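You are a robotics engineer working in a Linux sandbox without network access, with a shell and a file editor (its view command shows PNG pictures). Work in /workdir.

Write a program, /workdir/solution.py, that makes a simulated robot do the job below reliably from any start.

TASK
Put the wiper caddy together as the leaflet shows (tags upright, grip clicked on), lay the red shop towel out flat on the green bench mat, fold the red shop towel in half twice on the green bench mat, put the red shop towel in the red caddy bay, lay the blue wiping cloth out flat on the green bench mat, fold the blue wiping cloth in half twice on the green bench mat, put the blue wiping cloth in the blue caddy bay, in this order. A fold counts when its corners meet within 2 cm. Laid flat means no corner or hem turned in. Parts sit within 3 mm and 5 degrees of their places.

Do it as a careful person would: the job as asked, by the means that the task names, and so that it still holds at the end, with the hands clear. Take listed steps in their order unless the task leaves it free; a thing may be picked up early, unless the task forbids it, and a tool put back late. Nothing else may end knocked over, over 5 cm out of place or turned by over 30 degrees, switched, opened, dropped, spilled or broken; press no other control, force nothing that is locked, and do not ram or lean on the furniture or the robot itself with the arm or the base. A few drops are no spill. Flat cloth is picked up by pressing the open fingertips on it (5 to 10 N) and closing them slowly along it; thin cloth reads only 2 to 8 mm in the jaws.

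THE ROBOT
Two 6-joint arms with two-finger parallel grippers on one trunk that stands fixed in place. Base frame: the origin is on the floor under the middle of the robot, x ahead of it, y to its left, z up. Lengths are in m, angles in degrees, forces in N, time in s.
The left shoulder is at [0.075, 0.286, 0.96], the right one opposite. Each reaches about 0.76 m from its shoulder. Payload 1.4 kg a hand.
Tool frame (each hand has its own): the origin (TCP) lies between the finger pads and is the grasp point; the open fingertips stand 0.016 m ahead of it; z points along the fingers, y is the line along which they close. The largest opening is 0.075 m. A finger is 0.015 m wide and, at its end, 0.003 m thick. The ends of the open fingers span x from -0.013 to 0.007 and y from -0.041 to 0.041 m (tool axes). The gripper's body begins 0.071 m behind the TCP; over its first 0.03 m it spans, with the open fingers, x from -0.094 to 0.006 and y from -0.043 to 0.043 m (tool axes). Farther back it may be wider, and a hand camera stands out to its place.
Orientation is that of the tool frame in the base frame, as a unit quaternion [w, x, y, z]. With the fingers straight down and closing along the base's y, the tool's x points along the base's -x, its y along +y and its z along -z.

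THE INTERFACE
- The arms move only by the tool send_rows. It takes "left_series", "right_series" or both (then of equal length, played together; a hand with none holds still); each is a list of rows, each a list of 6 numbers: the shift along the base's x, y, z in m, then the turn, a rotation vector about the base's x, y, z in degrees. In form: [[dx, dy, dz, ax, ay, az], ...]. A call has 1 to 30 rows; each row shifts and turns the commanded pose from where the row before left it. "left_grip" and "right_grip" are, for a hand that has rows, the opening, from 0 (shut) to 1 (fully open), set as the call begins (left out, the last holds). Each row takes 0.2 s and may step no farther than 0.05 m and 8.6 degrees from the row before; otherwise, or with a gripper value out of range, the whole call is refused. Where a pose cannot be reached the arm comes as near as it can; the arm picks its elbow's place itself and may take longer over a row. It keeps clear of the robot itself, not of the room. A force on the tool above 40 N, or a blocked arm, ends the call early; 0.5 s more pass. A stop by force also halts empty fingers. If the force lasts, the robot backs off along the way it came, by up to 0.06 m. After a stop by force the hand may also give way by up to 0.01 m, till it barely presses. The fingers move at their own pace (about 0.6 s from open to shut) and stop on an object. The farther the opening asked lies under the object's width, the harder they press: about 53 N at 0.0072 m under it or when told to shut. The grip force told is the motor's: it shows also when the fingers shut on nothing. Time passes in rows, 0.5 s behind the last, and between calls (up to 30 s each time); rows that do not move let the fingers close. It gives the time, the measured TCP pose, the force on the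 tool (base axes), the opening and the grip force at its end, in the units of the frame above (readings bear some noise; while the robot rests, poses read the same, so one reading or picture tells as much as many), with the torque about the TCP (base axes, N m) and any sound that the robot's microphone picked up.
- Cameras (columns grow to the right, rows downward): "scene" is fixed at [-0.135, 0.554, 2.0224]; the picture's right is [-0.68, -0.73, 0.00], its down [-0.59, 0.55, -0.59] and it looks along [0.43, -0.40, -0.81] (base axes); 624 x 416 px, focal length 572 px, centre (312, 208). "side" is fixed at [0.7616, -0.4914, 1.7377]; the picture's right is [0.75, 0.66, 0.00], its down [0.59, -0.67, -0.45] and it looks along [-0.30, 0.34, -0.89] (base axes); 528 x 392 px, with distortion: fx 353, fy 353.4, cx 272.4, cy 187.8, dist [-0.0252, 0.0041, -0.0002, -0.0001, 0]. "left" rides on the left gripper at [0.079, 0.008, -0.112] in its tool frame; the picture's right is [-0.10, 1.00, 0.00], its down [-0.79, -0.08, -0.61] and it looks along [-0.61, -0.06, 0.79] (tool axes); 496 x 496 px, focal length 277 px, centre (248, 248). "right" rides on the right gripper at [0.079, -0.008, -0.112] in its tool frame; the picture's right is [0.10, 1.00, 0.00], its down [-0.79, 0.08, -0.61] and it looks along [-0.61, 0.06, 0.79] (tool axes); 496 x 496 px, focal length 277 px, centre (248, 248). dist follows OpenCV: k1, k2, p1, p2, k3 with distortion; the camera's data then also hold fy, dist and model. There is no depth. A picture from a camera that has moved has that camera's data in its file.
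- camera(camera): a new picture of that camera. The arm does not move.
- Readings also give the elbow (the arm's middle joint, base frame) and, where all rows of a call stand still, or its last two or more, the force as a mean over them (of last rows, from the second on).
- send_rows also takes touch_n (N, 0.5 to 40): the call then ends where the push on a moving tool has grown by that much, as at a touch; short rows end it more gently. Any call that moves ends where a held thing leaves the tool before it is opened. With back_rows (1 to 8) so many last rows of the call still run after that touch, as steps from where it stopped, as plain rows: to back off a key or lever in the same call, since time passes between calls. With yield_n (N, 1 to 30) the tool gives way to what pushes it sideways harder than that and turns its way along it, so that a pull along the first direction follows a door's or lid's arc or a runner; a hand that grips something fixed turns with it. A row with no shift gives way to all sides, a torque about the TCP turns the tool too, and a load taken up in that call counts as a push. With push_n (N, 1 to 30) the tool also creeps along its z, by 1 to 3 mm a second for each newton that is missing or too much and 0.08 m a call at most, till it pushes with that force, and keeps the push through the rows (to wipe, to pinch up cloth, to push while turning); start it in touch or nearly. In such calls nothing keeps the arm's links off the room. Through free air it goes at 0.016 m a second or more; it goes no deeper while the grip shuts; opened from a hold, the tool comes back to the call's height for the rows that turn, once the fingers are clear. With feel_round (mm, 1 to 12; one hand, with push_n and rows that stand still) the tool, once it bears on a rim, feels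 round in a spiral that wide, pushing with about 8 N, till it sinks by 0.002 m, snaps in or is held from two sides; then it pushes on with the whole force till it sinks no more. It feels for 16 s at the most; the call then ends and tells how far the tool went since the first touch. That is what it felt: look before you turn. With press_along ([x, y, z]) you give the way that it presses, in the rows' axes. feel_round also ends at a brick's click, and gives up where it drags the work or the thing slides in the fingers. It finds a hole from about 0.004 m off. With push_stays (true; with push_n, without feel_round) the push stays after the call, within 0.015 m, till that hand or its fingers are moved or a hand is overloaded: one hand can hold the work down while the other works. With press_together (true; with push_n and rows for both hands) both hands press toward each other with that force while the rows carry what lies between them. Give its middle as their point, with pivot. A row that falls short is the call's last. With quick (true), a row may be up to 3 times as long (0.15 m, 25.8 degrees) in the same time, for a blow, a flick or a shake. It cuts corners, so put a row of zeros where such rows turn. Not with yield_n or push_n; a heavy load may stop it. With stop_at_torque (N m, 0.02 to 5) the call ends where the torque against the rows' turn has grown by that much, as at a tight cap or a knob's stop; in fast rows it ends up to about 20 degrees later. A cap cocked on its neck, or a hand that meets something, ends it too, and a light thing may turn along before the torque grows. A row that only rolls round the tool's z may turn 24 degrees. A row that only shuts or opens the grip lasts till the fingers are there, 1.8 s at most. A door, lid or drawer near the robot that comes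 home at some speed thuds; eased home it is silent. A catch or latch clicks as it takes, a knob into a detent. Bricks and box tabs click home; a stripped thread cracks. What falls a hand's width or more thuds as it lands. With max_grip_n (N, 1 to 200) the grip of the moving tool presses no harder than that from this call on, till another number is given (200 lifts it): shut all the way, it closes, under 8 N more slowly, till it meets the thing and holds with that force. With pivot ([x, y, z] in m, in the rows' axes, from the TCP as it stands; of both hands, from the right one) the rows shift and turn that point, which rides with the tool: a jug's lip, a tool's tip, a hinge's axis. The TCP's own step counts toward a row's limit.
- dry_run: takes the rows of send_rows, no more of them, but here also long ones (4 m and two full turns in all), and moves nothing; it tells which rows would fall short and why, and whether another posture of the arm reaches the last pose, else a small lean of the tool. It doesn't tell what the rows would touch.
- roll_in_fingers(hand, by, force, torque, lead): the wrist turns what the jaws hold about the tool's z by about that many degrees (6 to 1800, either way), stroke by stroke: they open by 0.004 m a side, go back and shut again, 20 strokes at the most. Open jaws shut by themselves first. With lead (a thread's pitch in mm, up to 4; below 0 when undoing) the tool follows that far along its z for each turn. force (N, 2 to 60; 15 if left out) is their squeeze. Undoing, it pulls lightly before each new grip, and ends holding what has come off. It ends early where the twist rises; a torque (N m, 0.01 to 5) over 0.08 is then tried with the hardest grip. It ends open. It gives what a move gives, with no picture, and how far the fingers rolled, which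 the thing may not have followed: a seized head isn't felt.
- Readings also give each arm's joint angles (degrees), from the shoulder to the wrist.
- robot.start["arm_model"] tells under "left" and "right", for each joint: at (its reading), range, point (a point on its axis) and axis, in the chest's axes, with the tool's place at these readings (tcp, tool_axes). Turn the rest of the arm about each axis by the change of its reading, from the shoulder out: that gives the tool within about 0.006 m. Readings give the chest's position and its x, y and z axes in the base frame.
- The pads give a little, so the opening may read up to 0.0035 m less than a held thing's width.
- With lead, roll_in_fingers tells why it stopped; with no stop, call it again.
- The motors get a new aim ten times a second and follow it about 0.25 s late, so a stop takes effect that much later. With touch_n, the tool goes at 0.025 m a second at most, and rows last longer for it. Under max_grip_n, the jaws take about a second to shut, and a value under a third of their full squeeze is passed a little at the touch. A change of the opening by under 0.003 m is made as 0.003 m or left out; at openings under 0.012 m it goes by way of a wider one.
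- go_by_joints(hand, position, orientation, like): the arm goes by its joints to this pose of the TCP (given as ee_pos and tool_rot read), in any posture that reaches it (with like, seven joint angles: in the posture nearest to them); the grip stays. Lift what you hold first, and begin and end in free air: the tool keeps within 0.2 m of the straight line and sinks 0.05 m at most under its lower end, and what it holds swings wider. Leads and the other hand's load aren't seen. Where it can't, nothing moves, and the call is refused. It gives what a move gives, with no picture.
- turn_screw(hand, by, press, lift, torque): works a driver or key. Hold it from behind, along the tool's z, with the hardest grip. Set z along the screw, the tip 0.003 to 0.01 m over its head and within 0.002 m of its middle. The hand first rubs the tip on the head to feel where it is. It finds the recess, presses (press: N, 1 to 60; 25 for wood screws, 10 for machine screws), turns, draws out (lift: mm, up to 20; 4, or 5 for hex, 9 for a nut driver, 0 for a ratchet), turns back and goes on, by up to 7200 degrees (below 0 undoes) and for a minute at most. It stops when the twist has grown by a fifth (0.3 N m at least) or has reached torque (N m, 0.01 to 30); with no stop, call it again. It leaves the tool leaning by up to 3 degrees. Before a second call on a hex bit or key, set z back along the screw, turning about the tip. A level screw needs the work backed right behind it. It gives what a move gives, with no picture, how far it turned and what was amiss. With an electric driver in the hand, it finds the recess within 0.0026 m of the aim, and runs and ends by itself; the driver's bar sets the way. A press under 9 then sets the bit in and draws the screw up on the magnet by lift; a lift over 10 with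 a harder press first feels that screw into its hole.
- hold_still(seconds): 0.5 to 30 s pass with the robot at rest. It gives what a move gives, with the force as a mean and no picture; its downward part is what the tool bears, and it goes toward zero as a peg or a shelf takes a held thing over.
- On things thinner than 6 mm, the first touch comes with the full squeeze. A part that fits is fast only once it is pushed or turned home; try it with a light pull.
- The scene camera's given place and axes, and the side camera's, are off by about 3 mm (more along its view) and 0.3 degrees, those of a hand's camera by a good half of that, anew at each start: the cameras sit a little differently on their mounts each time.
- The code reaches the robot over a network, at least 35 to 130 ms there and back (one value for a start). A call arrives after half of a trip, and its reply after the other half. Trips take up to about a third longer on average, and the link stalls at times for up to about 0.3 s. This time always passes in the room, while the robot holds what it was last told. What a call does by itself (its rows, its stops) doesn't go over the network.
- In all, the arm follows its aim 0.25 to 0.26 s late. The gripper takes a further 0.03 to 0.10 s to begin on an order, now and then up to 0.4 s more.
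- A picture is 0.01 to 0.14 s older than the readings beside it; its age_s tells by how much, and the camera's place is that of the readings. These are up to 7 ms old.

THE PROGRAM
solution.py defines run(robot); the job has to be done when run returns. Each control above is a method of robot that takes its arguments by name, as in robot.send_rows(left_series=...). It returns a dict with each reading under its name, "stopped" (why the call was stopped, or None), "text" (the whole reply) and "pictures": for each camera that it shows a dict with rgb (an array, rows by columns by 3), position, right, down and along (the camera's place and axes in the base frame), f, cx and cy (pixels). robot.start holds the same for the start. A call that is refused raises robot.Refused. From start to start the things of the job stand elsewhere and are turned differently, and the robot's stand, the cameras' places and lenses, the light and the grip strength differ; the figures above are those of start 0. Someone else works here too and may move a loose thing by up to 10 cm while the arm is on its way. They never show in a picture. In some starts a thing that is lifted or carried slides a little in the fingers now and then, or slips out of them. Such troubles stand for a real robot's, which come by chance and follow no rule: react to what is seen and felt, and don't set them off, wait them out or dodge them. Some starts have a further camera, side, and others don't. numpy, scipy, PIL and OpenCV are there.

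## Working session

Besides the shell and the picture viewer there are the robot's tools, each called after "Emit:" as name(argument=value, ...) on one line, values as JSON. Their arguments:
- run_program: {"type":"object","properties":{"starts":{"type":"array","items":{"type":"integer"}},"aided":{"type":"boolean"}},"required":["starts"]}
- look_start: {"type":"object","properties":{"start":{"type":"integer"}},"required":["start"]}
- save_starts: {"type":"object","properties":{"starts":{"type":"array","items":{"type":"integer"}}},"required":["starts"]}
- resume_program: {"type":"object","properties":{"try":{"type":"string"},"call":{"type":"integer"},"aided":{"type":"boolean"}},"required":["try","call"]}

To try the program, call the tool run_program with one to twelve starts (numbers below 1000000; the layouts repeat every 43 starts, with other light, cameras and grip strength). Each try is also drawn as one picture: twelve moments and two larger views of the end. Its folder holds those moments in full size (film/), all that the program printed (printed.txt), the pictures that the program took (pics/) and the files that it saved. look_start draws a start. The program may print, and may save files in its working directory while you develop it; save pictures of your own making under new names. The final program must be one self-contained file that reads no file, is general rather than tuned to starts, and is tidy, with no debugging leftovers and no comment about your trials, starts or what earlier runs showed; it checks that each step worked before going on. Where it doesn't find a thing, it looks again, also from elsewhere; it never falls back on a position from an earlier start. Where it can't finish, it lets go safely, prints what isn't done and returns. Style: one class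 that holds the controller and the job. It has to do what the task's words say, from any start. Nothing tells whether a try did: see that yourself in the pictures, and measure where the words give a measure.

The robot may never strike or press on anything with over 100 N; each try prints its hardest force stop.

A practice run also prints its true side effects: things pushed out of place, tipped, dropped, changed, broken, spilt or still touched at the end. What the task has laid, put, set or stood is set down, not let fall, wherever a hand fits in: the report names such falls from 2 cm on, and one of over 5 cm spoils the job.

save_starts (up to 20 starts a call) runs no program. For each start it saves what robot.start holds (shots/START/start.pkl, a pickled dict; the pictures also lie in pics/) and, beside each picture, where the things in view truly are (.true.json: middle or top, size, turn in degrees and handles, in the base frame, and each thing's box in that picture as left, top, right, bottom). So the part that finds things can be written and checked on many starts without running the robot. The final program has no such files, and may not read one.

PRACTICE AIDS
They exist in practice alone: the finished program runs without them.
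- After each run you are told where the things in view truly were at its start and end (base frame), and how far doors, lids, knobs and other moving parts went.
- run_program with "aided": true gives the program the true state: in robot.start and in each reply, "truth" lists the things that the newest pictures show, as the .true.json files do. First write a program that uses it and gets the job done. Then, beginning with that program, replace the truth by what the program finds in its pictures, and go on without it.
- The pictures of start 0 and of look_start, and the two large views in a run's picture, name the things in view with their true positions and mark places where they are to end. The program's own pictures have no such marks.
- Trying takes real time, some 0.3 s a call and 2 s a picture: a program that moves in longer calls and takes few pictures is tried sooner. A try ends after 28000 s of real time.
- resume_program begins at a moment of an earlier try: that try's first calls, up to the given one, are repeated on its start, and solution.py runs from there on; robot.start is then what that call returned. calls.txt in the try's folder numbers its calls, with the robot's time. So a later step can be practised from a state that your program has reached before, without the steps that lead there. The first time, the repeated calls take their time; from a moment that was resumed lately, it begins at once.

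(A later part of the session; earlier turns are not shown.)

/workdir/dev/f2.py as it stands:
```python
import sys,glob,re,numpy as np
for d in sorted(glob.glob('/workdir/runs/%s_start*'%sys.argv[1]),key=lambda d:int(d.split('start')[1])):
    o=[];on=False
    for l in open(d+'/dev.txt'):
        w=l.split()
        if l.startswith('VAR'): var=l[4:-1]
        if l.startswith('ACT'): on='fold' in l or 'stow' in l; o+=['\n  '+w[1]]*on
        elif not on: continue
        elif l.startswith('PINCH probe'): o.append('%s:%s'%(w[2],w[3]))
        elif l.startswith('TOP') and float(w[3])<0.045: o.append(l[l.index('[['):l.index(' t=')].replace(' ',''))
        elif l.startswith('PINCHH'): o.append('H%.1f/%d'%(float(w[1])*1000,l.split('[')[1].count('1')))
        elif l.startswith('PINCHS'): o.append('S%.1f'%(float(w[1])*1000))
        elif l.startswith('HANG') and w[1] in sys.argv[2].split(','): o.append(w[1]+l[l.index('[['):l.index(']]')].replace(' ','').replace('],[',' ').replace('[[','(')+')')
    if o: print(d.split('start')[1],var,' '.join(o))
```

```bash
cd /workdir; python3 dev/f2.py 046 top,hem,up2,bay; grep -H -E 'BAY|ASTRAY|END|CRASH' runs/046_*/dev.txt | cut -c1-250
```

```text
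86 0.006 
  fold1 [[146,286,127,268],[5,6,18,1],14] top(-102,148,3 -75,-126,16 -65,-136,3 -104,139,3) 
  fold2 8.1:0.0 -5.9:0.0 11.5:0.0 -3.9:0.0 9.4:0.0 -10.0:0.0 6.9:0.0 [[128,280,111,270],[7,2,7,1],13] top(-103,140,3 -77,-119,12 -63,-132,3 -104,133,3) 
  fold1 top(-98,141,3 -105,-136,13 128,-133,16 120,137,12)
87 0.006 
  fold1 [[138,281,135,272],[5,9,4,3],6] top(-64,163,6 -98,-114,5 -96,-118,6 -68,157,4) 
  fold2 11.5:0.0 -0.1:11.0 8.9:11.5 H2.1/0 hem(-83,146,3 -107,-97,4 -107,-100,6 -82,143,5) S1.7 up2(-90,203,20 -81,167,14 -68,170,15 -69,203,29) [[148,130,137,128],[13,2,5,2],9] top(-92,148,5 -79,149,4 -71,149,3 -74,135,10) 
  stow bay(67,-239,6 74,-242,7 74,-242,5 72,-248,10)
88 0.0 
  fold1 [[153,280,132,277],[3,8,3,0],6] top(-91,-115,9 -71,158,15 -107,147,3 -90,-129,3) 
  fold2 9.6:0.0 0.5:17.0 7.2:16.5 H2.3/0 hem(-104,-99,9 -81,149,15 -116,131,3 -104,-113,3) S2.1 up2(-95,173,24 -67,216,15 -105,210,18 -100,186,11) [[143,136,149,129],[4,3,3,8],5] top(-87,137,3 -63,154,17 -103,150,3 -95,134,3) 
  stow bay(-109,-237,5 -91,-230,23 -124,-220,15 -113,-219,8)
89 0.0 
  fold1 [[135,275,138,274],[0,6,7,2],6] top(-98,-124,16 -104,151,12 -103,152,7 -94,-121,11) 
  fold2 9.4:3.5 0.3:12.0 7.2:0.0 2.3:19.0 5.0:18.5 H0.0/9 hem(-99,-120,15 -104,147,11 -104,149,7 -95,-119,11) 5.1:0.0 -5.8:14.0 [[131,270,134,276],[0,3,6,1],4] top(-99,-120,15 -104,146,10 -104,148,7 -95,-118,11)
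94 0.006 
  fold1 [[138,276,133,274],[1,5,3,1],4] top(-40,-128,5 -48,151,6 -45,148,14 -40,-125,6) 
  fold2 9.9:0.0 5.7:0.0 -3.9:10.5 8.9:10.5 H0.0/9 hem(-40,-126,4 -49,148,7 -45,144,13 -39,-119,5) 2.1:10.5 7.1:0.0 -5.8:8.5 [[131,271,128,275],[2,2,1,2],6] top(-40,-125,4 -49,147,7 -46,144,13 -39,-118,6) 
  fold1 [[136,276,133,274],[2,3,5,1],5] top(-38,-130,5 -46,148,3 -45,145,11 -37,-129,7) 
  fold2 10.5:0.0 -0.3:12.0 6.4:12.5 H4.7/0 hem(-47,-118,4 -62,125,3 -58,123,10 -43,-117,6) S3.2 up2(-44,163,13 -45,184,14 -35,206,24 -36,161,16) [[137,139,135,132],[6,1,6,0],4] top(-46,146,5 -49,147,8 -44,138,13 -42,141,3) 
  stow bay(-120,-229,7 -120,-229,9 -118,-237,18 -115,-234,5)
102 0.006 
  fold1 [[134,277,134,275],[2,5,4,0],5] top(-97,150,3 -96,152,3 -94,-126,3 -98,-125,8) 
  fold2 12.6:0.0 -0.3:8.0 6.2:0.0 -7.0:0.0 10.8:0.0 -8.5:0.0 10.3:0.0 [[121,269,115,277],[3,2,1,0],13] top(-97,143,4 -96,145,3 -92,-119,3 -95,-117,9) 
  fold1 [[134,276,136,275],[0,4,3,2],6] top(-97,155,3 -96,146,5 -97,-124,12 -98,-122,3) 
  fold2 14.1:0.0 1.0:0.0 3.5:9.0 4.9:0.0 -3.9:5.0 9.3:3.5 4.4:17.0 H0.0/9 hem(-97,153,3 -92,144,6 -97,-118,9 -98,-120,3) [[125,273,130,277],[1,1,1,2],5] top(-97,153,3 -92,144,6 -97,-118,9 -98,-120,3)
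103 0.006 
  fold1 [[137,275,135,274],[0,2,4,1],5] top(-94,-121,3 -96,-122,6 -98,157,6 -98,151,3) 
  fold2 12.6:0.0 3.0:0.0 5.4:9.5 H4.3/0 hem(-104,-104,3 -105,-107,5 -107,139,6 -107,137,3) S3.7 up2(-96,179,12 -91,175,14 -86,198,17 -101,195,14) [[138,140,136,131],[5,4,6,2],4] top(-93,149,5 -94,143,3 -88,147,12 -97,150,10) 
  stow bay(77,-225,7 75,-231,5 80,-226,13 76,-224,9)
104 0.0 
  fold1 [[135,276,133,275],[1,9,5,0],6] top(-87,-124,5 -94,145,3 -90,150,24 -81,-119,15) 
  fold2 10.3:3.5 1.2:10.0 2.9:10.0 2.9:10.0 3.0:0.0 -1.9:7.5 7.9:0.0 [[123,271,124,277],[2,3,2,2],6] top(-87,-120,5 -94,144,3 -90,145,19 -77,-112,15)
105 0.0 
  fold1 [[135,278,137,270],[1,5,5,1],4] top(-72,155,4 -96,-119,3 -95,-119,6 -72,156,5) 
  fold2 10.7:2.5 5.3:12.0 H5.3/0 hem(-86,140,3 -104,-104,3 -103,-105,6 -85,141,5) S2.3 up2(-93,208,21 -89,184,15 -88,176,15 -83,203,25) [[134,143,140,127],[1,5,7,10],7] top(-86,148,8 -84,152,4 -83,147,3 -80,145,9) 
  stow bay(76,-221,8 78,-220,6 80,-226,5 76,-226,11)
107 0.006 
  fold1 [[139,276,138,275],[2,3,3,2],3] top(-97,149,3 -83,-127,3 -81,-128,5 -94,145,5) 
  fold2 9.7:0.0 0.2:12.5 6.4:12.5 H3.2/0 hem(-110,126,3 -92,-114,4 -88,-116,5 -105,126,5) S2.0 up2(-100,198,14 -91,175,14 -80,174,14 -80,199,19) [[144,141,133,124],[5,4,6,2],6] top(-97,149,3 -86,148,3 -81,144,3 -84,146,9) 
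  stow bay(64,-223,6 70,-224,5 68,-229,5 79,-223,11)
111 0.006 
  fold1 [[134,280,141,270],[7,9,4,4],7] top(-43,-128,4 -45,-124,4 -51,155,3 -61,138,7) 
  fold2 8.7:0.0 4.6:0.0 5.1:0.0 0.1:0.0 3.7:0.0 -0.9:0.0 5.3:0.0 [[128,278,135,271],[7,4,2,4],6] top(-43,-125,4 -46,-120,3 -51,153,3 -59,134,4)
114 0.006 
  fold1 [[135,276,136,274],[1,5,3,1],6] top(-92,154,3 -88,-124,4 -81,-118,17 -92,152,5) 
  fold2 8.3:3.0 1.2:0.0 4.7:0.0 -4.3:4.5 6.4:3.5 -1.1:0.0 8.1:0.0 [[121,270,122,277],[1,2,1,2],12] top(-92,146,3 -88,-118,4 -79,-114,17 -89,146,5) 
  fold1 [[138,281,142,268],[4,11,10,3],8] top(-78,164,4 -84,-113,12 -83,-118,16 -90,155,10) 
  fold2 11.2:0.0 -1.2:0.0 9.1:0.0 -6.8:0.0 9.7:0.0 -8.4:0.0 9.8:0.0 [[116,273,130,272],[5,2,5,5],15] top(-80,156,4 -83,-109,12 -82,-109,14 -89,142,7)
runs/046_start102/dev.txt:END Late()
runs/046_start103/dev.txt:BAY [-0.0637 -0.0636] [0.0819 0.0835] 0.020502
runs/046_start103/dev.txt:END Late()
runs/046_start104/dev.txt:END Late()
runs/046_start105/dev.txt:ASTRAY [(np.int64(41), np.int64(65)), (np.int64(106), np.int64(0))] [0.1 1.2 0. ]
runs/046_start105/dev.txt:ASTRAY [(np.int64(1), np.int64(154)), (np.int64(155), np.int64(0))] [1.3 1.2 0. ]
runs/046_start105/dev.txt:ASTRAY [(np.int64(2), np.int64(169)), (np.int64(171), np.int64(0))] [-1.5 -2.3  0. ]
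runs/046_start105/dev.txt:ASTRAY [(np.int64(1), np.int64(144)), (np.int64(145), np.int64(0))] [1.1 0.9 0.1]
runs/046_start105/dev.txt:BAY [-0.0651 -0.064 ] [0.0774 0.0875] 0.02038725
runs/046_start105/dev.txt:END Late()
runs/046_start107/dev.txt:BAY [-0.073  -0.0641] [0.0696 0.0861] 0.020484000000000002
runs/046_start107/dev.txt:END Late()
runs/046_start111/dev.txt:ASTRAY [(np.int64(51), np.int64(56)), (np.int64(107), np.int64(0))] [0.5 1.5 0. ]
runs/046_start111/dev.txt:END Late()
runs/046_start114/dev.txt:ASTRAY [(np.int64(1), np.int64(83)), (np.int64(84), np.int64(0))] [-0.6 -1.6  0.1]
runs/046_start114/dev.txt:ASTRAY [(np.int64(2), np.int64(169)), (np.int64(171), np.int64(0))] [0.8 1.2 0. ]
runs/046_start114/dev.txt:END Late()
runs/046_start86/dev.txt:END Late()
runs/046_start87/dev.txt:ASTRAY [(np.int64(66), np.int64(80)), (np.int64(146), np.int64(0))] [-0.1 -1.2  0.5]
runs/046_start87/dev.txt:ASTRAY [(np.int64(1), np.int64(168)), (np.int64(52), np.int64(117))] [-1.3  1.1  0.4]
runs/046_start87/dev.txt:BAY [-0.0691 -0.0739] [0.084  0.0685] 0.0194625
runs/046_start87/dev.txt:ASTRAY [(np.int64(0), np.int64(57)), (np.int64(57), np.int64(0))] [ 2.5  3.8 -0. ]
runs/046_start87/dev.txt:ASTRAY [(np.int64(2), np.int64(143)), (np.int64(145), np.int64(0))] [-1.5 -2.1  0.1]
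runs/046_start87/dev.txt:ASTRAY [(np.int64(1), np.int64(138)), (np.int64(139), np.int64(0))] [1.8 2.6 0.1]
runs/046_start87/dev.txt:END Late()
runs/046_start88/dev.txt:BAY [-0.0756 -0.0699] [0.0808 0.0876] 0.02147175
runs/046_start88/dev.txt:END Late()
runs/046_start89/dev.txt:END Late()
runs/046_start94/dev.txt:BAY [-0.0705 -0.0693] [0.0762 0.0779] 0.0205155
runs/046_start94/dev.txt:END Late()
```

```bash
cd /workdir; cat src/50_fold.py
```

```text
    # ------------------------------------------------------------ spreading a cloth

    def draw_out(self, cloth):
        """Lift a heap by a jutting corner and trail it across the mat; gives the places where it was let go."""
        hand = 'left' if cloth['middle'][1] > 0.0 else 'right'
        choices = []
        for corner in cloth['corners']:
            for cost, poses, _ in self.pinch_stances(hand, cloth, corner['point'] + 0.02 * corner['inward'], 0.05)[:1]:
                merit = length(corner['point'] - cloth['middle']) + 0.06 * corner_merit(corner) - 0.012 * cost
                choices.append((merit + self.random.normal(0, 0.005), poses))
        choices = choices or self.pinch_stances(hand, cloth, cloth['middle'], 0.05)[:1]
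        if not choices:
            raise RuntimeError(f"the {cloth['colour']} cloth is out of reach")
        return self.trail_over_mat(hand, max(choices, key=lambda choice: choice[0])[1][0], cloth['middle'])

    def trail_over_mat(self, hand, pose, middle):
        """Pinch a cloth with one hand and trail it across the mat; gives the places where it was let go."""
        self.park(OTHER[hand])
        self.plan({hand: pose})
        if self.pinch({hand: pose}, middle, 0.05):
            side = SIDE[hand]
            route = [at_height(0.6 * middle + 0.4 * pose[0][:2], 0.4), (0, -0.13 * side, 0.41),
                     (0, 0.12 * side, 0.06), (0, 0.01 + 0.15 * side, 0.026)]
            self.move({hand: [self.reach_down(hand, point) for point in route]})
        self.let_go([hand], 0.05)
        return [self.tips(hand)[:2]]

    def plan_lay(self, cloth, handled):
        """Both hands' poses for pinching the ends of a hem, one not handled just now if possible,
        and the way along x (1 or -1) that this hem faces; the poses are None if there is no such pair."""
        hems = [(merit * 0.45 ** sum(any(length(end['point'] - place) < 0.07 for place in handled) for end in ends), *ends)
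                for merit, *ends in likely_hems(cloth)]
        best, plan = 0, (None, 0)
        for merit, a, b in sorted(hems, key=lambda hem: -hem[0])[:5]:
            along = unit(b['point'] - a['point'])
            inward = np.array([-along[1], along[0]])
            ends = [end['point'] + 0.018 * end['inward'] + (PINCH_WIDTH / 2 + OVERHANG - 0.013) * inward for end in (a, b)]
            for left, right in (ends, ends[::-1]):
                if merit > best and abs(wrap(heading(left - right) - 90)) < (100 if cloth['area'] < 0.045 else 55):
                    poses, cost = self.best_stance({
                        'left': self.pinch_stances('left', cloth, left, PINCH_WIDTH, heading(right - left)),
                        'right': self.pinch_stances('right', cloth, right, PINCH_WIDTH, heading(left - right))})
                    if merit / (1 + 0.1 * cost) > best:
                        best = merit / (1 + 0.1 * cost)
                        plan = {hand: path[0] for hand, path in poses.items()}, np.sign(cross(inward, right - left))
        return plan

    def lay_out(self, cloth, grips, way):
        """Lift the cloth by the ends of a hem, pull that taut and trail the cloth onto the mat. The hands then
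        draw back, so that the hem comes to lie outward. Gives the places where the cloth was let go."""
        self.plan(grips)
        if not self.pinch(grips, cloth['middle']):
            self.put_down(HANDS)
            return [pose[0][:2] for pose in grips.values()]
        line = self.tips('left') - self.tips('right')
        swing = wrap(90 - heading(line))
        yaws = {hand: np.clip(self.wrist_state(hand, grips[hand])[3] + swing + 28 * SIDE[hand], -85, 85) - 28 * SIDE[hand]
                for hand in HANDS}
        leans = {'left': 16 * (yaws['left'] < -60), 'right': 6 * (yaws['right'] > 60)}
        landing = np.array([np.clip(self.bench[0][0] + way * 0.16, 0.245, 0.58) - self.bench[0][0],
                            0.005 + max(0, length(line) - 0.25) / 2, 0])
        ahead, hanging, width = way * X, CLOTH_SIDE - PINCH_WIDTH - OVERHANG, min(length(line), 0.3)
        trail = dict.fromkeys(HANDS, 0)

        def step(back, height, tilt=0):
            return {hand: shifted(self.over_cloth(hand, landing - back * ahead + SIDE[hand] * width / 2 * Y, height,
                                                  yaws[hand], leans[hand], tilt * ahead), trail[hand]) for hand in HANDS}

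        self.follow([{hand: shifted(self.aim(hand), 0.08 * Z) for hand in HANDS}, step(0.22, hanging + 0.07)])
        trail = {hand: self.trail(hand) * [1, 0, 1] for hand in HANDS}
        for _ in range(5):
            width += 0.025
            self.follow([step(0.22, hanging + 0.07)], speed=0.1)
            reached = length(self.tips('left') - self.tips('right'))
            if width - reached > 0.015 or width > 0.3:
                break
        width = reached + 0.012
        say('PINCH width', round(reached, 3), [self.opening(hand) for hand in HANDS], way, yaws)
        laid = self.follow([step(0.24, hanging + 0.015), step(0.195, hanging - 0.02), step(0.025, 0.035, -15), step(0, 0.018, -15),
                            step(0.014, 0.008, -12), step(self.sweep / 2 + 0.007, 0.005, -6), step(self.sweep, 0.004)], speed=0.16)
        if not laid:
            self.put_down(HANDS)
        elif reached > 0.215 and max(map(self.opening, HANDS)) < 0.0032:
            trail, width = dict.fromkeys(HANDS, 0), reached
            self.press(step(self.sweep, 0), 3)
            self.set_fingers(dict.fromkeys(HANDS, PINCH_WIDTH + 0.004))
            self.lift_off(HANDS)
        else:
            say('NOWIPE')
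            self.let_go(HANDS)
        return [np.array([0.11 * way, 0.12 * side]) for side in (1, -1)]

    def stretch(self, cloth, way, drag=0.0):
        """Slide the hem that faces this way along x outward, keeping it taut, until the cloth is drawn tight
        and then dragged so much farther; tells whether the hands could do that."""
        first, second, third, fourth = np.roll(hem_faults(cloth)[0], 2 - int(way), 0)
        along = unit(second - first + third - fourth)
        outward = np.array([along[1], -along[0]])
        goal = (third + fourth) / 2 + (CLOTH_SIDE + drag) * outward
        goal = goal + (np.clip(goal @ outward, CLOTH_SIDE / 2 - 0.012, MAT_HALF - 0.006) - goal @ outward - 0.006) * outward
        for opening in self.spans:
            stances = {}
            for hand, tip, end in zip(HANDS[::-int(way)], (first, second), (-along, along)):
                inner = cloth['outline'][length(cloth['outline'] - tip + 0.085 * end).argmin()]
                start = tip + (0.007 + opening / 2) * unit(inner - tip) - 0.006 * outward
                finish = goal + (CLOTH_SIDE / 2 - 0.002 - opening / 2) * end
                points = [start, finish - 0.85 * ((finish - start) @ outward) * outward, finish]
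                square = wrap(heading(inner - tip) + 90, 180)
                stances[hand] = self.stances(hand, [(abs(off) / 120, square + off, points)
                                                    for off in ([0] if opening else range(-105, 106, 15))], opening)
            paths = self.best_stance(stances, 0.017)[0]
            if paths:
                return self.stroke(paths, opening, 5.0 if opening else 3.5)
        return False

    def spread(self, cloth):
        """Lay a cloth out flat on the mat; gives it as it then lies."""
        colour, handled, mends = cloth['colour'], [], []
        for _ in range(SPREAD_STEPS):
            if lies_flat(cloth):
                return cloth
            tips, blunt, short, dent = hem_faults(cloth)
            self.spans = [(0.064, 0.0), (0.0,)][int(self.random.random() < 0.4)]
            if abs(cloth['middle']).max() > MAT_HALF:
                handled, mends = self.draw_out(cloth), []
            elif not (mends and cloth['area'] > 0.042 and blunt.max() < 0.018 and abs(short[1::2]).max() < 0.03
                      and (say('ACT S', int(mends[0][0]), 2 * len(self.spans)) or self.stretch(cloth, *mends.pop(0)))):
                grips, way = self.plan_lay(cloth, handled)
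                self.sweep = (0.03, 0.045)[self.random.integers(2)]
                say('ACT lay', int(way), self.sweep)
                handled = self.lay_out(cloth, grips, way) if grips else self.draw_out(cloth)
                mends = [(-way, 0.012), (way, 0.0)] if grips else []
            cloth = self.survey(colour) or self.fetch_back(colour)
        raise RuntimeError(f'the {colour} cloth does not come to lie flat')

    # ------------------------------------------------------------ folding and stowing

    def fold_once(self, cloth):
        """Lift the flat cloth by the middle of its left and right hems, and trail it onto the mat away from the robot."""
        corners = cloth_corners(cloth)
        ends = {'left': corners[:2].mean(0) - [0.002, 0], 'right': corners[2:].mean(0) - [0.002, 0]}
        inward = {hand: unit(ends[OTHER[hand]] - ends[hand]) for hand in HANDS}
        grips = self.best_stance({hand: self.stances(hand, [(0, heading(inward[hand]), [ends[hand] + 0.017 * inward[hand]])], PINCH_WIDTH)
                                  for hand in HANDS})[0]
        if grips is None:
            return False
        self.plan({hand: path[0] for hand, path in grips.items()})
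        if not self.pinch({hand: path[0] for hand, path in grips.items()}, cloth['middle']):
            return self.put_down(HANDS)
        width = length(self.tips('left') - self.tips('right'))
        hanging, spine = (CLOTH_SIDE - PINCH_WIDTH) / 2, np.clip(0.455 - self.bench[0][0], -0.02, 0.12)
        trail = dict.fromkeys(HANDS, 0)

        def step(along, height, tilt=0, stretch=0.012):
            return {hand: shifted(self.over_cloth(hand, (spine + along, 0.015 + SIDE[hand] * (width + stretch) / 2), height,
                                                  -90 * SIDE[hand], 11 + 7 * SIDE[hand], tilt * X), trail[hand]) for hand in HANDS}

        self.follow([{hand: shifted(self.aim(hand), 0.11 * Z) for hand in HANDS}, step(-hanging - 0.045, hanging + 0.02)], speed=0.12)
        self.shot('up1')
        trail = {hand: self.trail(hand) * [1, 0, 1] for hand in HANDS}
        self.follow([step(-hanging - 0.04, hanging + 0.006), step(0.01 - hanging, hanging - 0.015),
                     step(-0.03, 0.03, 35), step(0, 0.006, 35)], speed=0.1)
        held = self.holds_cloth(HANDS)
        self.follow([step(0, 0.009, 35, 0)], openings=dict.fromkeys(HANDS, 0.016), rest=1)
        self.follow([step(0.02, 0.025, 35, 0), step(0.02, 0.1, 18, 0)], speed=0.1)
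        return held

    def take_hems(self, colour, hem, ahead):
        """Pinch the hems of the strip with the right hand; gives the place, or None if that failed. A pinch catches
        only the layer that the fingertips stand on, so they first push the upper hem back off the lower one."""
        def at(inside, height=0.0):
            return self.over_cloth('right', hem + inside * ahead, height, heading(ahead), 20)

        self.hover({'right': at(HEM_HOLD)}, PINCH_WIDTH)
        lower = hem_edges(self.picture('right'), colour, hem, ahead)[0]
        for _ in range(7):
            if abs(lower) > 0.02:
                break
            trail = self.trail('right')
            self.press({'right': at(lower + HEM_HOLD)}, 2.5)
            off = self.pose('right')[0] - at(0)[0]
            inside = off @ ahead
            lower, upper = hem_edges(self.picture('right'), colour, hem + np.clip(off[2], -0.003, 0.002) * Z, ahead)
            say('PINCH probe', *(np.round(np.array([inside - lower, upper - lower, lower, off[2], off[1]]) * 1000, 1)))
            if upper < inside + 0.0005 and upper < lower + self.wanted - 0.002 and inside > lower + 0.003:
                goal = inside + lower + self.wanted - upper
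                self.move({'right': shifted(self.pushing('right', at(goal), 2 * (0.6 * ahead - Z)), trail)}, speed=0.04)
                lack = (at(goal)[0] - self.pose('right')[0]) @ ahead
                if lack > 0.0015:
                    self.shift(['right'], lack * ahead, speed=0.04)
                say('PINCH push', round(lack * 1000, 1), round((at(goal)[0] - self.pose('right')[0]) @ ahead * 1000, 1))
            elif lower + 0.004 < inside < upper:
                self.move({'right': shifted(self.pushing('right', at(inside), -PINCH_FORCE * Z), trail)}, speed=0.05)
                self.set_fingers({'right': 0.0})
                self.move({'right': at(inside, 0.025)}, speed=0.08, openings={'right': 0.0})
                view = self.picture('right')
                below = hem + (lower + 0.004) * ahead + np.linspace(-0.01, 0.01, 9)[:, None] * np.cross(Z, ahead)
                say('PINCHH', self.opening('right'), sample(view[colour], project(view, below))); self.corners('hem')
                if self.holds_cloth(['right']) and sample(view[colour], project(view, below)).mean() < 0.3:
                    return hem + inside * ahead
                if self.holds_cloth(['right']):
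                    break
            self.move({'right': [shifted(self.pose('right'), 0.01 * Z), at(lower + HEM_HOLD - 0.006, 0.012)]},
                      speed=0.08, openings={'right': PINCH_WIDTH})
        self.put_down(['right'])
        return None

    def fold_again(self, cloth):
        """Lift the strip by the middle of its hems and of its spine, and trail it onto the mat toward the right."""
        corners = np.c_[cloth_corners(cloth), np.full(4, CLOTH_TOP)]
        left = unit(corners[0] + corners[1] - corners[2] - corners[3])
        ahead, yaw = np.cross(left, Z), heading(left) - 90
        stances = self.stances('left', [(0, yaw, [corners[::3].mean(0) - 0.028 * ahead])], PINCH_WIDTH)
        if not stances:
            return False
        far = stances[0][1][0]
        self.park('left')
        hem = self.take_hems(cloth['colour'], corners[1:3].mean(0), ahead)
        if hem is None:
            return False
        turns = sorted(itertools.product(range(0, 61, 5), range(0, 46, 5), range(-30, 31, 15)),
                       key=lambda choice: np.hypot(choice[0], choice[1] - 20) + 0.7 * abs(choice[2]))
        aside = (shifted(self.on_cloth(hem, tipped(-tilt * left) @ hand_rotation(yaw + skew, lean)), 0.005 * Z)
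                 for tilt, lean, skew in turns)
        aside = next((pose for pose in aside if self.room('right', pose) > 2 and self.arm_gap({'right': pose, 'left': far}) > 0.014
                      and self.trunk_gap('right', pose) > 0.025 and self.gap_to_things('right', pose, 0) > 0.008), None)
        if aside is None:
            say('PINCH no room')
            return self.put_down(['right'])
        self.move({'right': [shifted(self.aim('right'), -0.01 * Z), aside],
                   'left': [shifted(far, 0.03 * ahead + 0.15 * left + 0.15 * Z), shifted(far, 0.015 * ahead + 0.05 * left + 0.03 * Z)]},
                  openings={'left': PINCH_WIDTH + 0.002})
        self.move({'left': shifted(far, 0.016 * Z)}, speed=0.1)
        for attempt in range(3):
            self.press({'left': far}, PINCH_FORCE + 1)
            self.set_fingers({'left': 0.0})
            if self.holds_cloth(['left']):
                break
            self.move({'left': shifted(far, 0.02 * Z)}, speed=0.1)
            self.move({'left': shifted(far, 0.016 * Z)}, openings={'left': PINCH_WIDTH + 0.008}, rest=1)
        say('PINCHS', self.opening('left'), self.wrist_state('right', aside).round(), self.wrist_state('left', far).round(), self.wrist_state('left', self.pose('left')).round()); self.shot('spine', ['left'])
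        if not self.holds_cloth(HANDS):
            return self.put_down(HANDS)
        width, middle = length(self.tips('right') - self.tips('left')), (self.tips('right') + self.tips('left')) / 2
        hanging, end = (CLOTH_SIDE - PINCH_WIDTH) / 2, 0.02

        def step(along, height, tilt, stretch=self.taut):
            return {'right': self.over_cloth('right', (middle[0] - (width + stretch) / 2, end - along), height, 0, 20, -tilt * Y),
                    'left': self.over_cloth('left', (middle[0] + (width + stretch) / 2, end - along), height, 0, 2, (45 - tilt) * Y)}

        held = self.follow([step(end - middle[1], 0.03, 30), step(end - middle[1], 0.11, 30), step(-hanging - 0.05, hanging + 0.02, 30)],
                           speed=0.1, openings=dict.fromkeys(HANDS, 0.0))
        self.shot('up2', ['right'])
        if not (held and self.follow([step(-hanging - 0.045, hanging + 0.006, 30), step(0.015 - hanging, hanging - 0.02, 35),
                                      step(-0.03, 0.03, 55), step(0, 0.008, 55)], speed=0.1)):
            return self.put_down(HANDS)
        say('PINCH down', [self.wrist_state(h, self.pose(h)).round() for h in HANDS], self.arm_gap({}), self.gap_to_things('right', self.pose('right'), 0.02))
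        held = self.holds_cloth(HANDS)
        self.follow([step(0, 0.011, 55, 0)], openings=dict.fromkeys(HANDS, 0.02), rest=1)
        self.follow([step(0.025, 0.025, 55, 0), step(0.025, 0.1, 40, 0)], speed=0.1)
        return held

    def scoop(self, cloth):
        """Slide a finger of the right hand under the spine of the folded cloth and grip all its layers."""
        corners = np.c_[cloth_corners(cloth), np.full(4, MAT_TOP)]
        left = unit(corners[0] + corners[1] - corners[2] - corners[3])
        spine = corners[2:].mean(0) - SCOOP_ASIDE * np.cross(left, Z)

        def blade(inside, height, tilt, opening=0.05):
            rotation = tipped(-tilt * left) @ hand_rotation(heading(left) - 90)
            return spine + inside * left + height * Z + rotation @ [0, opening / 2 + 0.003, -FINGERTIP - 0.002], rotation

        tilt = next((tilt for tilt in range(66, 44, -3) if self.room('right', blade(-0.007, 0, tilt)) > 2
                     and self.gap_to_things('right', blade(-0.007, 0, tilt), 0.05) > 0.004), None)
        if tilt is None:
            return False
        self.park('left')
        self.move({'right': [blade(-0.007, 0.09, tilt), blade(-0.007, 0.008, tilt)]}, openings={'right': 0.05}, max_grip_n=200)
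        trail = self.trail('right')
        self.move({'right': shifted(blade(-0.007, -0.003, tilt), trail)}, speed=0.03)
        off = self.pose('right')[0] - blade(-0.007, 0, tilt)[0]
        say('PINCH scoop', tilt, trail, off); self.shot('scoop', ['right'])
        trail[2] += off[2]
        self.move({'right': [shifted(blade(inside, height, tilt), trail) for inside, height in ((-0.004, 0.0015), (self.deep, 0.003))]}, speed=0.06)
        self.shot('in', ['right'])
        self.move({'right': shifted(blade(self.deep, 0.014, tilt - 8), trail)}, speed=0.06)
        self.move({'right': shifted(blade(self.deep + 0.002, 0.026, tilt - 16, 0.0), trail)}, speed=0.05, openings={'right': 0.0}, rest=1)
        say('PINCHE', self.opening('right')); self.shot('shut', ['right'])
        return self.holds_cloth(['right']) or self.put_down(['right'])

    def stow(self, cloth):
        """Carry the folded cloth by its spine, and trail it over the wall into its bay."""
        def step(y, height, tilt):
            point = carried(self.caddy, [BAY_X[cloth['colour']] - SCOOP_ASIDE, y, 0])
            return {'right': self.over_cloth('right', point, height, heading(self.caddy[1][:, 0]), 6, -tilt * self.caddy[1][:, 1])}

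        if not self.scoop(cloth):
            return False
        held = self.follow([step(0.28, 0.07, 40), step(0.19, 0.13, 35), step(0.11, 0.14, 35)], speed=0.12)
        self.shot('over', ['right', 'scene'])
        held = held and self.follow([step(0.06, 0.115, 40), step(0.015, 0.075, 40)], speed=0.08)
        self.shot('rim', ['right', 'scene'])
        held = held and self.follow([step(-0.015, 0.04, 38), step(-0.04, 0.022, 33)], speed=0.06) and self.holds_cloth(['right'])
        self.shot('down', ['right', 'scene'])
        self.set_fingers({'right': 0.017})
        self.move({'right': [shifted(self.aim('right'), rise * Z - 0.012 * self.caddy[1][:, 1]) for rise in (0.022, 0.14)]}, speed=0.1)
        return held

    def lies_in_bay(self, colour):
        """Whether the cloth is seen to lie folded within its bay."""
        floor = bay_floor(self.caddy, colour)
        self.move({'right': self.view_pose('right', floor[0], 0.36, heading(floor[1][:, 0]), 0)}, openings={'right': 0.0})
        view = self.look('right')
        tag = covered(view, [box_corners(self.seat_of(colour + ' tag'), PART_SIZE[colour + ' tag'])])
        cloth = cloth_shape(colour, [{**view, colour: view[colour] > tag}])
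        if cloth is None:
            return False
        outline = carried(inverse(floor), np.c_[cloth['outline'], np.zeros(len(cloth['outline']))])[:, :2]
        say('BAY', outline.min(0), outline.max(0), cloth['area']); self.corners('bay')
        return np.all(abs(outline) < [0.097, 0.105]) and np.ptp(outline[:, 0]) < 0.175 and 0.0175 < cloth['area'] < 0.028

    def fetch_back(self, colour):
        """Take a cloth out of its bay and onto the mat; gives it as it then lies."""
        for attempt in range(3):
            middle = bay_floor(self.caddy, colour)[0][:2] + 0.015 * attempt * Y[:2]
            for _, poses, _ in self.stances('right', [(0, yaw, [middle]) for yaw in range(-180, 180, 15)], 0.05)[:1]:
                self.trail_over_mat('right', poses[0], middle)
            cloth = self.survey(colour)
            if cloth:
                return cloth
        raise RuntimeError(f'the {colour} cloth is not to be found')

    def put_away(self, colour):
        """Lay a cloth flat, fold it twice and put it in its bay; where a step comes out wrong, begin again."""
        cloth = self.whole_cloth(colour, [])
        for attempt in range(FOLD_ROUNDS):
            self.pics = False
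            cloth, slack = self.spread(cloth or self.fetch_back(colour)), self.slack + 0.001 * attempt
            self.pics = True
            for folds, fold in enumerate((self.fold_once, self.fold_again), 1):
                say('ACT fold%d' % folds)
                done = fold(cloth)
                cloth = self.survey(colour)
                if not (done and cloth and lies_folded(cloth, folds, slack)):
                    break
            else:
                say('ACT stow')
                self.empty_bays = [bay for bay in self.empty_bays if bay != colour]
                if self.stow(cloth) and self.lies_in_bay(colour):
                    return
                cloth = self.survey(colour)
        raise RuntimeError(f'the {colour} cloth does not come to lie folded in its bay')
```

```bash
cd /workdir; cat src/40_cloth.py; sed -n '/^def cloth_corners/,$p' src/10_head.py
```

```text
    # ------------------------------------------------------------ finding and pinching cloth

    def survey(self, colour):
        """The shape of a cloth on the mat, from both hands' cameras."""
        self.move({hand: self.within_reach(hand, (np.array([-0.13, 0.13 * SIDE[hand], 0.33]),
                                                  hand_rotation(-20 * SIDE[hand])), 4.0) for hand in HANDS},
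                  openings=dict.fromkeys(HANDS, 0.0))
        views = [self.look(hand) for hand in HANDS]
        if views[1]['caddy moved']:
            self.find_caddy()
        return self.whole_cloth(colour, views)

    def whole_cloth(self, colour, views):
        """The cloth's shape, with further looks at whatever part of it the views miss; None if it is nowhere
        to be seen but on its bay's floor, which has its colour."""
        places = [(-0.08, 0.33), (0.17, 0.33), (0.0, 0.0), self.caddy[0][:2], (0.05, 0.45), (0.2, 0.1)]
        alike = [box_corners(bay_floor(self.caddy, colour), np.r_[2 * PATCH_HALF, 0]),
                 box_corners(self.seat_of(colour + ' tag'), PART_SIZE[colour + ' tag'])]
        for place in places + [None]:
            cloth = cloth_shape(colour, [{**view, colour: view[colour] > covered(view, alike)} for view in views])
            if place is None or cloth and len(cloth['unseen']) < 4:
                return cloth
            if cloth:
                place = 0.7 * cloth['unseen'][len(cloth['unseen']) // 2] + 0.3 * cloth['middle']
            hand = 'left' if place[1] > -0.02 else 'right'
            self.move({hand: self.view_pose(hand, at_height(place, 0), 0.4), OTHER[hand]: self.park_pose(OTHER[hand])})
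            views.append(self.look(hand))

    @staticmethod
    def on_cloth(point, rotation):
        """The pose at which the fingertips' lowest edge lies on flat cloth at a point."""
        height = CLOTH_TOP + max(-0.007 * rotation[2, 0], 0.013 * rotation[2, 0])
        return at_height(point, height) - FINGERTIP * rotation[:, 2], rotation

    def over_cloth(self, hand, point, height, yaw, lean, tilt=np.zeros(3)):
        """A pose with the fingertips at a height over flat cloth, leaning less where the trunk is in the way."""
        for lean in np.arange(lean, -31, -5):
            pose = shifted(self.on_cloth(point, tipped(tilt) @ hand_rotation(yaw, lean)), height * Z)
            pose = self.within_reach(hand, pose, 2.0, FINGERTIP)
            if self.trunk_gap(hand, pose) > 0.027:
                break
        return pose

    def stances(self, hand, choices, opening):
        """For choices of (cost, yaw, points): the ways to set both fingertips level on the cloth
        at those points, as (cost, poses, the arm's balls at each), cheapest first."""
        found = []
        for (cost, yaw, points), lean in itertools.product(choices, range(-30, 51, 10)):
            poses = [self.on_cloth(point, hand_rotation(yaw, lean)) for point in points]
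            if arm_joints(hand, compose(self.bench, poses[0]))[1] > -0.2:
                room = min(self.room(hand, pose) for pose in poses)
                if room > 3:
                    found.append((cost + (lean / 22) ** 2 + max(0, 12 - room) / 10, poses))
        clear = ((cost, poses, [self.balls(hand, pose) for pose in poses])
                 for cost, poses in sorted(found, key=lambda stance: stance[0])
                 if all(self.trunk_gap(hand, pose) > 0.035 and self.gap_to_things(hand, pose, opening) > 0.008 for pose in poses))
        return list(itertools.islice(clear, 45))

    def pinch_stances(self, hand, cloth, target, width, yaw=None):
        """The stances for pinching near a target, with the ridge along yaw if that is given."""
        ahead = self.bearing(hand, at_height(target, 0))
        first = ahead if yaw is None else ahead + wrap(yaw - ahead, 180)
        choices = []
        for off in range(-165, 181, 15):
            spot = pinch_spot(cloth, target, first + off, width)
            cost = length(spot - target) / 0.012 + abs(off) / 120 + (0 if yaw is None else abs(wrap(off, 180)) / 14)
            choices.append((cost, first + off, [spot]))
        return self.stances(hand, choices, width)

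    @staticmethod
    def best_stance(stances, gap=0.03):
        """Of each hand's stances the cheapest that keep the arms apart: their poses (None if there are none) and cost."""
        for chosen in sorted(itertools.product(*stances.values()), key=lambda chosen: sum(stance[0] for stance in chosen)):
            if len(chosen) == 1 or min(map(ball_gap, chosen[0][2], chosen[1][2])) > gap:
                return {hand: stance[1] for hand, stance in zip(stances, chosen)}, sum(stance[0] for stance in chosen)
        return None, np.inf

    def stroke(self, paths, opening, force):
        """Press the fingertips on the cloth at the first of each hand's poses, and slide it through the others."""
        say('STROKE', opening, {h: self.wrist_state(h, p[0]).round().tolist() for h, p in paths.items()})
        self.plan({hand: path[0] for hand, path in paths.items()})
        ways = {hand: unit(path[-1][0] - path[0][0]) for hand, path in paths.items()}
        if not self.hover({hand: shifted(path[0], -0.015 * ways[hand]) for hand, path in paths.items()}, opening):
            return False
        trail = {hand: self.trail(hand) for hand in paths}
        self.press({hand: path[0] for hand, path in paths.items()}, force)
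        say('STROKE on', [((self.pose(h)[0] - paths[h][0][0]) * 1000).round() for h in paths])
        self.move({hand: [shifted(self.pushing(hand, pose, force * (0.9 * ways[hand] - Z)), trail[hand]) for pose in path[1:]]
                   for hand, path in paths.items()}, speed=0.06)
        lack = {hand: np.clip((path[-1][0] - self.pose(hand)[0]) @ ways[hand], 0, 0.015) for hand, path in paths.items()}
        if max(lack.values()) > 0.003:
            self.move({hand: shifted(self.aim(hand), lack[hand] * ways[hand]) for hand in paths}, speed=0.05)
        say('STROKE off', [((self.pose(h)[0] - paths[h][-1][0]) * 1000).round() for h in paths])
        self.lift_off(paths)
        return True

    def lift_off(self, hands):
        self.move({hand: [shifted(self.pose(hand), rise * Z) for rise in (0.012, 0.06)] for hand in hands}, speed=0.12)

    def hover(self, poses, opening):
        """Bring the hands to just above poses on the bench."""
        height = max(0.1, min(self.pose(hand)[0][2] for hand in poses) - 0.18)
        return self.move({hand: [shifted(pose, height * Z), shifted(pose, 0.014 * Z)] for hand, pose in poses.items()},
                         openings=dict.fromkeys(poses, opening), max_grip_n=200)

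    def holds_cloth(self, hands):
        return all(0.0008 < self.opening(hand) < 0.025 for hand in hands)

    def press(self, poses, force):
        """Set the fingertips down at the poses and press on the bench."""
        trail = {hand: self.aim(hand)[0] - self.pose(hand)[0] for hand in poses}
        return self.move({hand: [shifted(pose, trail[hand]), shifted(self.pushing(hand, pose, -force * Z), trail[hand])]
                          for hand, pose in poses.items()}, speed=0.035)

    def pinch(self, poses, middle, width=PINCH_WIDTH):
        """Press the open fingertips on the cloth and close them, after a miss again nearer its middle;
        tells whether every hand has caught it."""
        poses, empty = dict(poses), list(poses)
        if not self.hover(poses, width):
            return False
        for attempt in range(3):
            self.press({hand: poses[hand] for hand in empty}, PINCH_FORCE)
            self.set_fingers(dict.fromkeys(empty, 0.0))
            empty = [hand for hand in poses if not self.holds_cloth([hand])]
            if not empty or attempt == 2:
                break
            self.move({hand: shifted(poses[hand], 0.02 * Z) for hand in empty}, openings=dict.fromkeys(empty, 0.015))
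            for hand in empty:
                poses[hand] = shifted(poses[hand], 0.006 * unit(at_height(middle - poses[hand][0][:2], 0)))
            self.move({hand: [shifted(poses[hand], rise * Z) for rise in (0.03, 0.014)] for hand in empty},
                      openings=dict.fromkeys(empty, width + 0.004 * attempt))
        self.move({hand: shifted(pose, 0.03 * Z) for hand, pose in poses.items()}, speed=0.1, openings=dict.fromkeys(poses, 0.0))
        return self.holds_cloth(poses)

    def let_go(self, hands, width=0.03):
        self.set_fingers(dict.fromkeys(hands, width))
        self.shift(hands, 0.08 * Z)

    def put_down(self, hands):
        """Give up a grip: lower whatever cloth the hands hold, and let go of it."""
        self.move({hand: shifted(self.pose(hand), (0.012 - self.tips(hand)[2]) * Z) for hand in hands}, speed=0.08)
        self.let_go(hands)
        return False
def cloth_corners(cloth):
    """The corners of the four-sided figure that best fits a cloth's outline: far left, near left, near right, far right."""
    outline = cloth['outline']
    yaw = wrap(cv2.minAreaRect(outline.astype(np.float32))[2], 90)
    tips = [(outline @ toward(yaw + 45 + 90 * k)[:2]).argmax() for k in range(4)]
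    lines = []
    for first, last in zip(np.roll(tips, 1), tips):
        side = np.roll(outline, -first, 0)[:max((last - first) % len(outline), 12)]
        lines.append(fit_line(side[len(side) // 12:-(len(side) // 12)]))
    return np.array([a + along * cross(b - a, across) / max(cross(along, across), 0.1)
                     for (a, along), (b, across) in zip(lines, lines[1:] + lines[:1])])


def rectangle_faults(cloth, depth, width):
    """How a cloth's outline differs from a rectangle that lies square to the robot: by how much each side
    is too long (left, near, right, far), how much of each corner is missing, and its deepest dent or bulge."""
    corners, outline = cloth_corners(cloth), cloth['outline']
    sides = np.roll(corners, -1, 0) - corners
    off = cross(outline[:, None] - corners, unit(sides)).max(1)
    return length(sides) - [depth, width] * 2, length(outline[:, None] - corners).min(0), abs(off).max()


def hem_faults(cloth):
    """For a cloth that lies nearly open: its four tips in the order of cloth_corners(), how much of each
    is turned in, and how much too short and how dented the hem is that follows each."""
    outline = cloth['outline']
    yaw = wrap(cv2.minAreaRect(outline.astype(np.float32))[2], 90)
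    ends, blunt = [], []
    for k in range(4):
        diagonal = toward(yaw + 45 + 90 * k)[:2]
        out = outline @ diagonal
        ends.append(out.argmax())
        blunt.append(np.ptp(cross(outline[out > out.max() - 0.01], diagonal)) / 2 - 0.012)
    tips = outline[ends]
    hems = np.roll(tips, -1, 0) - tips
    dents = [abs(cross(np.roll(outline, -first, 0)[:(last - first) % len(outline) + 1] - outline[first], unit(hem))).max()
             for first, last, hem in zip(ends, np.roll(ends, -1), hems)]
    return tips, np.array(blunt), CLOTH_SIDE - length(hems), np.array(dents)


def lies_flat(cloth):
    """Whether a cloth lies on the mat, square to the robot, with no corner or hem turned in."""
    tips, blunt, short, dent = hem_faults(cloth)
    return (blunt.max() < 0.007 and abs(short).max() < 0.01 and dent.max() < 0.008 and abs(tips).max() < MAT_HALF + 0.003
            and abs(wrap(heading(tips[0] - tips[1]), 90)) < 12)


def lies_folded(cloth, folds, slack):
    """Whether a cloth lies square on the mat with the outline that it has after so many clean folds."""
    sides, missing, dent = rectangle_faults(cloth, *FOLDED_SIZE[folds])
    return (sides.min() > -0.008 - slack and sides.max() < 0.011 + slack and missing.max() < 0.007 + 0.003 * folds + slack
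            and dent < 0.006 + 0.002 * folds + slack and abs(cloth['outline']).max() < MAT_HALF + 0.003 + slack)


def hem_edges(view, colour, point, inward):
    """How far inward of a point a folded cloth begins, and how far the dark edge of its upper layer lies."""
    reach = np.arange(-0.03, 0.04, 0.0005)
    lines = point + reach[:, None] * inward + np.linspace(-0.031, 0.031, 45)[:, None, None] * np.cross(Z, inward)
    pixels = project(view, lines)
    cloth, clear, light = (sample(image.astype(np.float32), pixels).reshape(9, 5, -1).mean(1)
                           for image in (view[colour], view['clear'], np.log(view['image'].max(2) + 10)))
    lower = reach[(cloth > 0.5).argmax(1)]
    dark = cv2.morphologyEx(light, cv2.MORPH_BLACKHAT, np.ones((1, 9))) * (clear > 0.9) * (reach > lower[:, None] + 0.003)
    upper = np.sort(reach[dark.argmax(1)][dark.max(1) > 0.07])
    say('PINCH edges', (lower * 1000).round(1), (upper * 1000).round(1), dark.max(1).round(2))
    return np.median(lower), upper[1] if len(upper) > 3 else np.median(lower)
```

```bash
cd /workdir; grep -n -E 'ACT fold2|PINCH (edges|probe|push)|PINCHH|SHOT|PIC' runs/046_start102/dev.txt | head -50 | cut -c1-230; ls runs/046_start102/pics | wc -l; cat dev/t35.py; cat dev/im.py
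```

```text
182:ACT fold2
185:PINCH edges [-2.5 -3.  -3.  -3.  -3.  -3.  -3.  -3.  -3. ] [] [0.01 0.   0.01 0.05 0.01 0.01 0.01 0.01 0.01]
187:PINCH edges [-6.5 -6.  -6.5 -6.5 -7.  -6.5 -6.5 -6.5 -6.5] [] [0.   0.   0.01 0.01 0.01 0.01 0.01 0.   0.  ]
188:PINCH probe 12.6 0.0 -6.5 2.1 0.4
190:PINCH push 1.1 1.1
193:PINCH edges [-2.5 28.  -3.  -3.  -3.  -3.  -2.5  2.5 -2.5] [5.5 5.5 6.  6. ] [0.   0.   0.02 0.2  0.33 0.47 0.29 0.   0.  ]
194:PINCH probe -0.3 8.0 -2.5 -0.0 0.0
197:PINCH edges [-4.  -4.  -4.  -4.  -4.5 -4.  -4.  -3.5 -4. ] [3. 3. 3.] [0.   0.   0.01 0.15 0.24 0.53 0.01 0.   0.  ]
198:PINCH probe 6.2 0.0 -4.0 0.5 -0.6
201:PINCH push 2.7 -1.8
204:PINCH edges [  6.5  21.    7.    7.    6.5   6.    6.    7.  -30. ] [] [0.   0.   0.   0.01 0.01 0.01 0.01 0.   0.01]
205:PINCH probe -7.0 0.0 6.5 -0.1 -0.9
208:PINCH edges [1.  1.5 2.  2.5 3.  3.  2.  1.  1. ] [] [0.   0.   0.   0.01 0.01 0.01 0.   0.   0.  ]
209:PINCH probe 10.8 0.0 2.0 2.0 -0.1
211:PINCH push -0.9 -0.9
214:PINCH edges [15.  29.  17.5 16.5 15.  14.5 13.5 14.  39. ] [] [0.   0.   0.   0.   0.01 0.01 0.01 0.   0.  ]
215:PINCH probe -8.5 0.0 15.0 -0.0 -0.2
218:PINCH edges [11.  11.5 11.5 12.  12.5 11.5 10.5  9.5  9. ] [] [0.   0.   0.01 0.   0.01 0.01 0.   0.   0.  ]
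219:PINCH probe 10.3 0.0 11.5 1.5 -0.7
221:PINCH push 1.2 1.2
439:ACT fold2
442:PINCH edges [-1.5 -1.5 -2.  -2.  -2.  -1.5 -1.5 -1.5 -2. ] [] [0.01 0.   0.02 0.02 0.01 0.01 0.01 0.   0.02]
444:PINCH edges [-7.  -7.  -6.5 -6.  -5.5 -6.  -6.5 -6.5 -6. ] [] [0.   0.   0.   0.   0.01 0.02 0.01 0.   0.  ]
445:PINCH probe 14.1 0.0 -6.5 1.9 -0.2
447:PINCH push -1.3 -1.3
450:PINCH edges [-2.  21.5 -2.  -2.  -2.5 -2.5 -2.   1.  -1.5] [7.5 7.5 8. ] [0.   0.   0.01 0.32 0.46 0.33 0.01 0.   0.  ]
451:PINCH probe 1.0 0.0 -2.0 0.2 0.3
454:PINCH edges [-2.   4.5 -2.  -2.  -2.  -2.  -2.  12.5 -1.5] [7.  7.  7.5 7.5] [0.   0.   0.42 0.29 0.25 0.3  0.   0.   0.  ]
455:PINCH probe 3.5 9.0 -2.0 0.4 -2.5
458:PINCH edges [-2.  21.  -2.5 -2.  -2.  -2.5 -2.   7.5 -2. ] [6.5 7.  7. ] [0.   0.   0.   0.37 0.37 0.47 0.01 0.   0.  ]
459:PINCH probe 4.9 0.0 -2.0 0.3 -0.6
461:PINCH push 0.3 0.3
464:PINCH edges [ 6.5  8.5  6.5  6.   6.   6.5  6.5 14.   6. ] [11.5 11.5 11.5 12. ] [0.   0.   0.38 0.48 0.47 0.42 0.   0.   0.  ]
465:PINCH probe -3.9 5.0 6.5 0.0 -2.4
468:PINCH edges [4.  4.5 4.5 4.  4.5 4.5 5.  5.  4.5] [7.5 8.  9.  9.  9.5 9.5] [0.36 0.   0.21 0.29 0.22 0.26 0.   0.   0.42]
469:PINCH probe 9.3 3.5 4.5 1.6 -1.1
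471:PINCH push -4.9 -4.9
474:PINCH edges [ 5.5 34.5  5.5  6.   5.5  6.   6.5 14.   6. ] [23.  23.  23.5 24.5] [0.   0.   0.11 0.63 0.5  0.38 0.03 0.   0.  ]
475:PINCH probe 4.4 17.0 6.0 0.2 -0.2
479:PINCHH 0.0 [1 1 1 1 1 1 1 1 1]
190
from dv import *
ims=[]
for a in sys.argv[1:]:
    run,ns=a.split(':')
    for n in ns.split(','):
        im=cv2.imread('/workdir/runs/%s/im/%04d_right.png'%(run,int(n)))[140:260,170:340]
        ims.append(label(cv2.resize(im,None,fx=2.4,fy=2.4,interpolation=cv2.INTER_CUBIC),run[-2:]+'/'+n))
cv2.imwrite('/workdir/v/a.png',montage(ims,4))
"""im.py cols size run:n,n,n ... : raw pictures"""
from dv import *
import glob
ims=[]
for a in sys.argv[3:]:
    run,ns=a.split(':')
    for r in ns.split(','):
        lo,hi=(r.split('-')*2)[:2]
        for n in range(int(lo),int(hi)+1):
            for f in glob.glob('/workdir/runs/%s/im/%04d_*.png'%(run,n)):
                s=int(sys.argv[2]); ims.append(label(cv2.resize(cv2.imread(f),(s,s),interpolation=cv2.INTER_AREA),'%s/%d'%(run.split('start')[1],n)))
cv2.imwrite('/workdir/v/a.png',montage(ims,int(sys.argv[1]))); print(len(ims))
```

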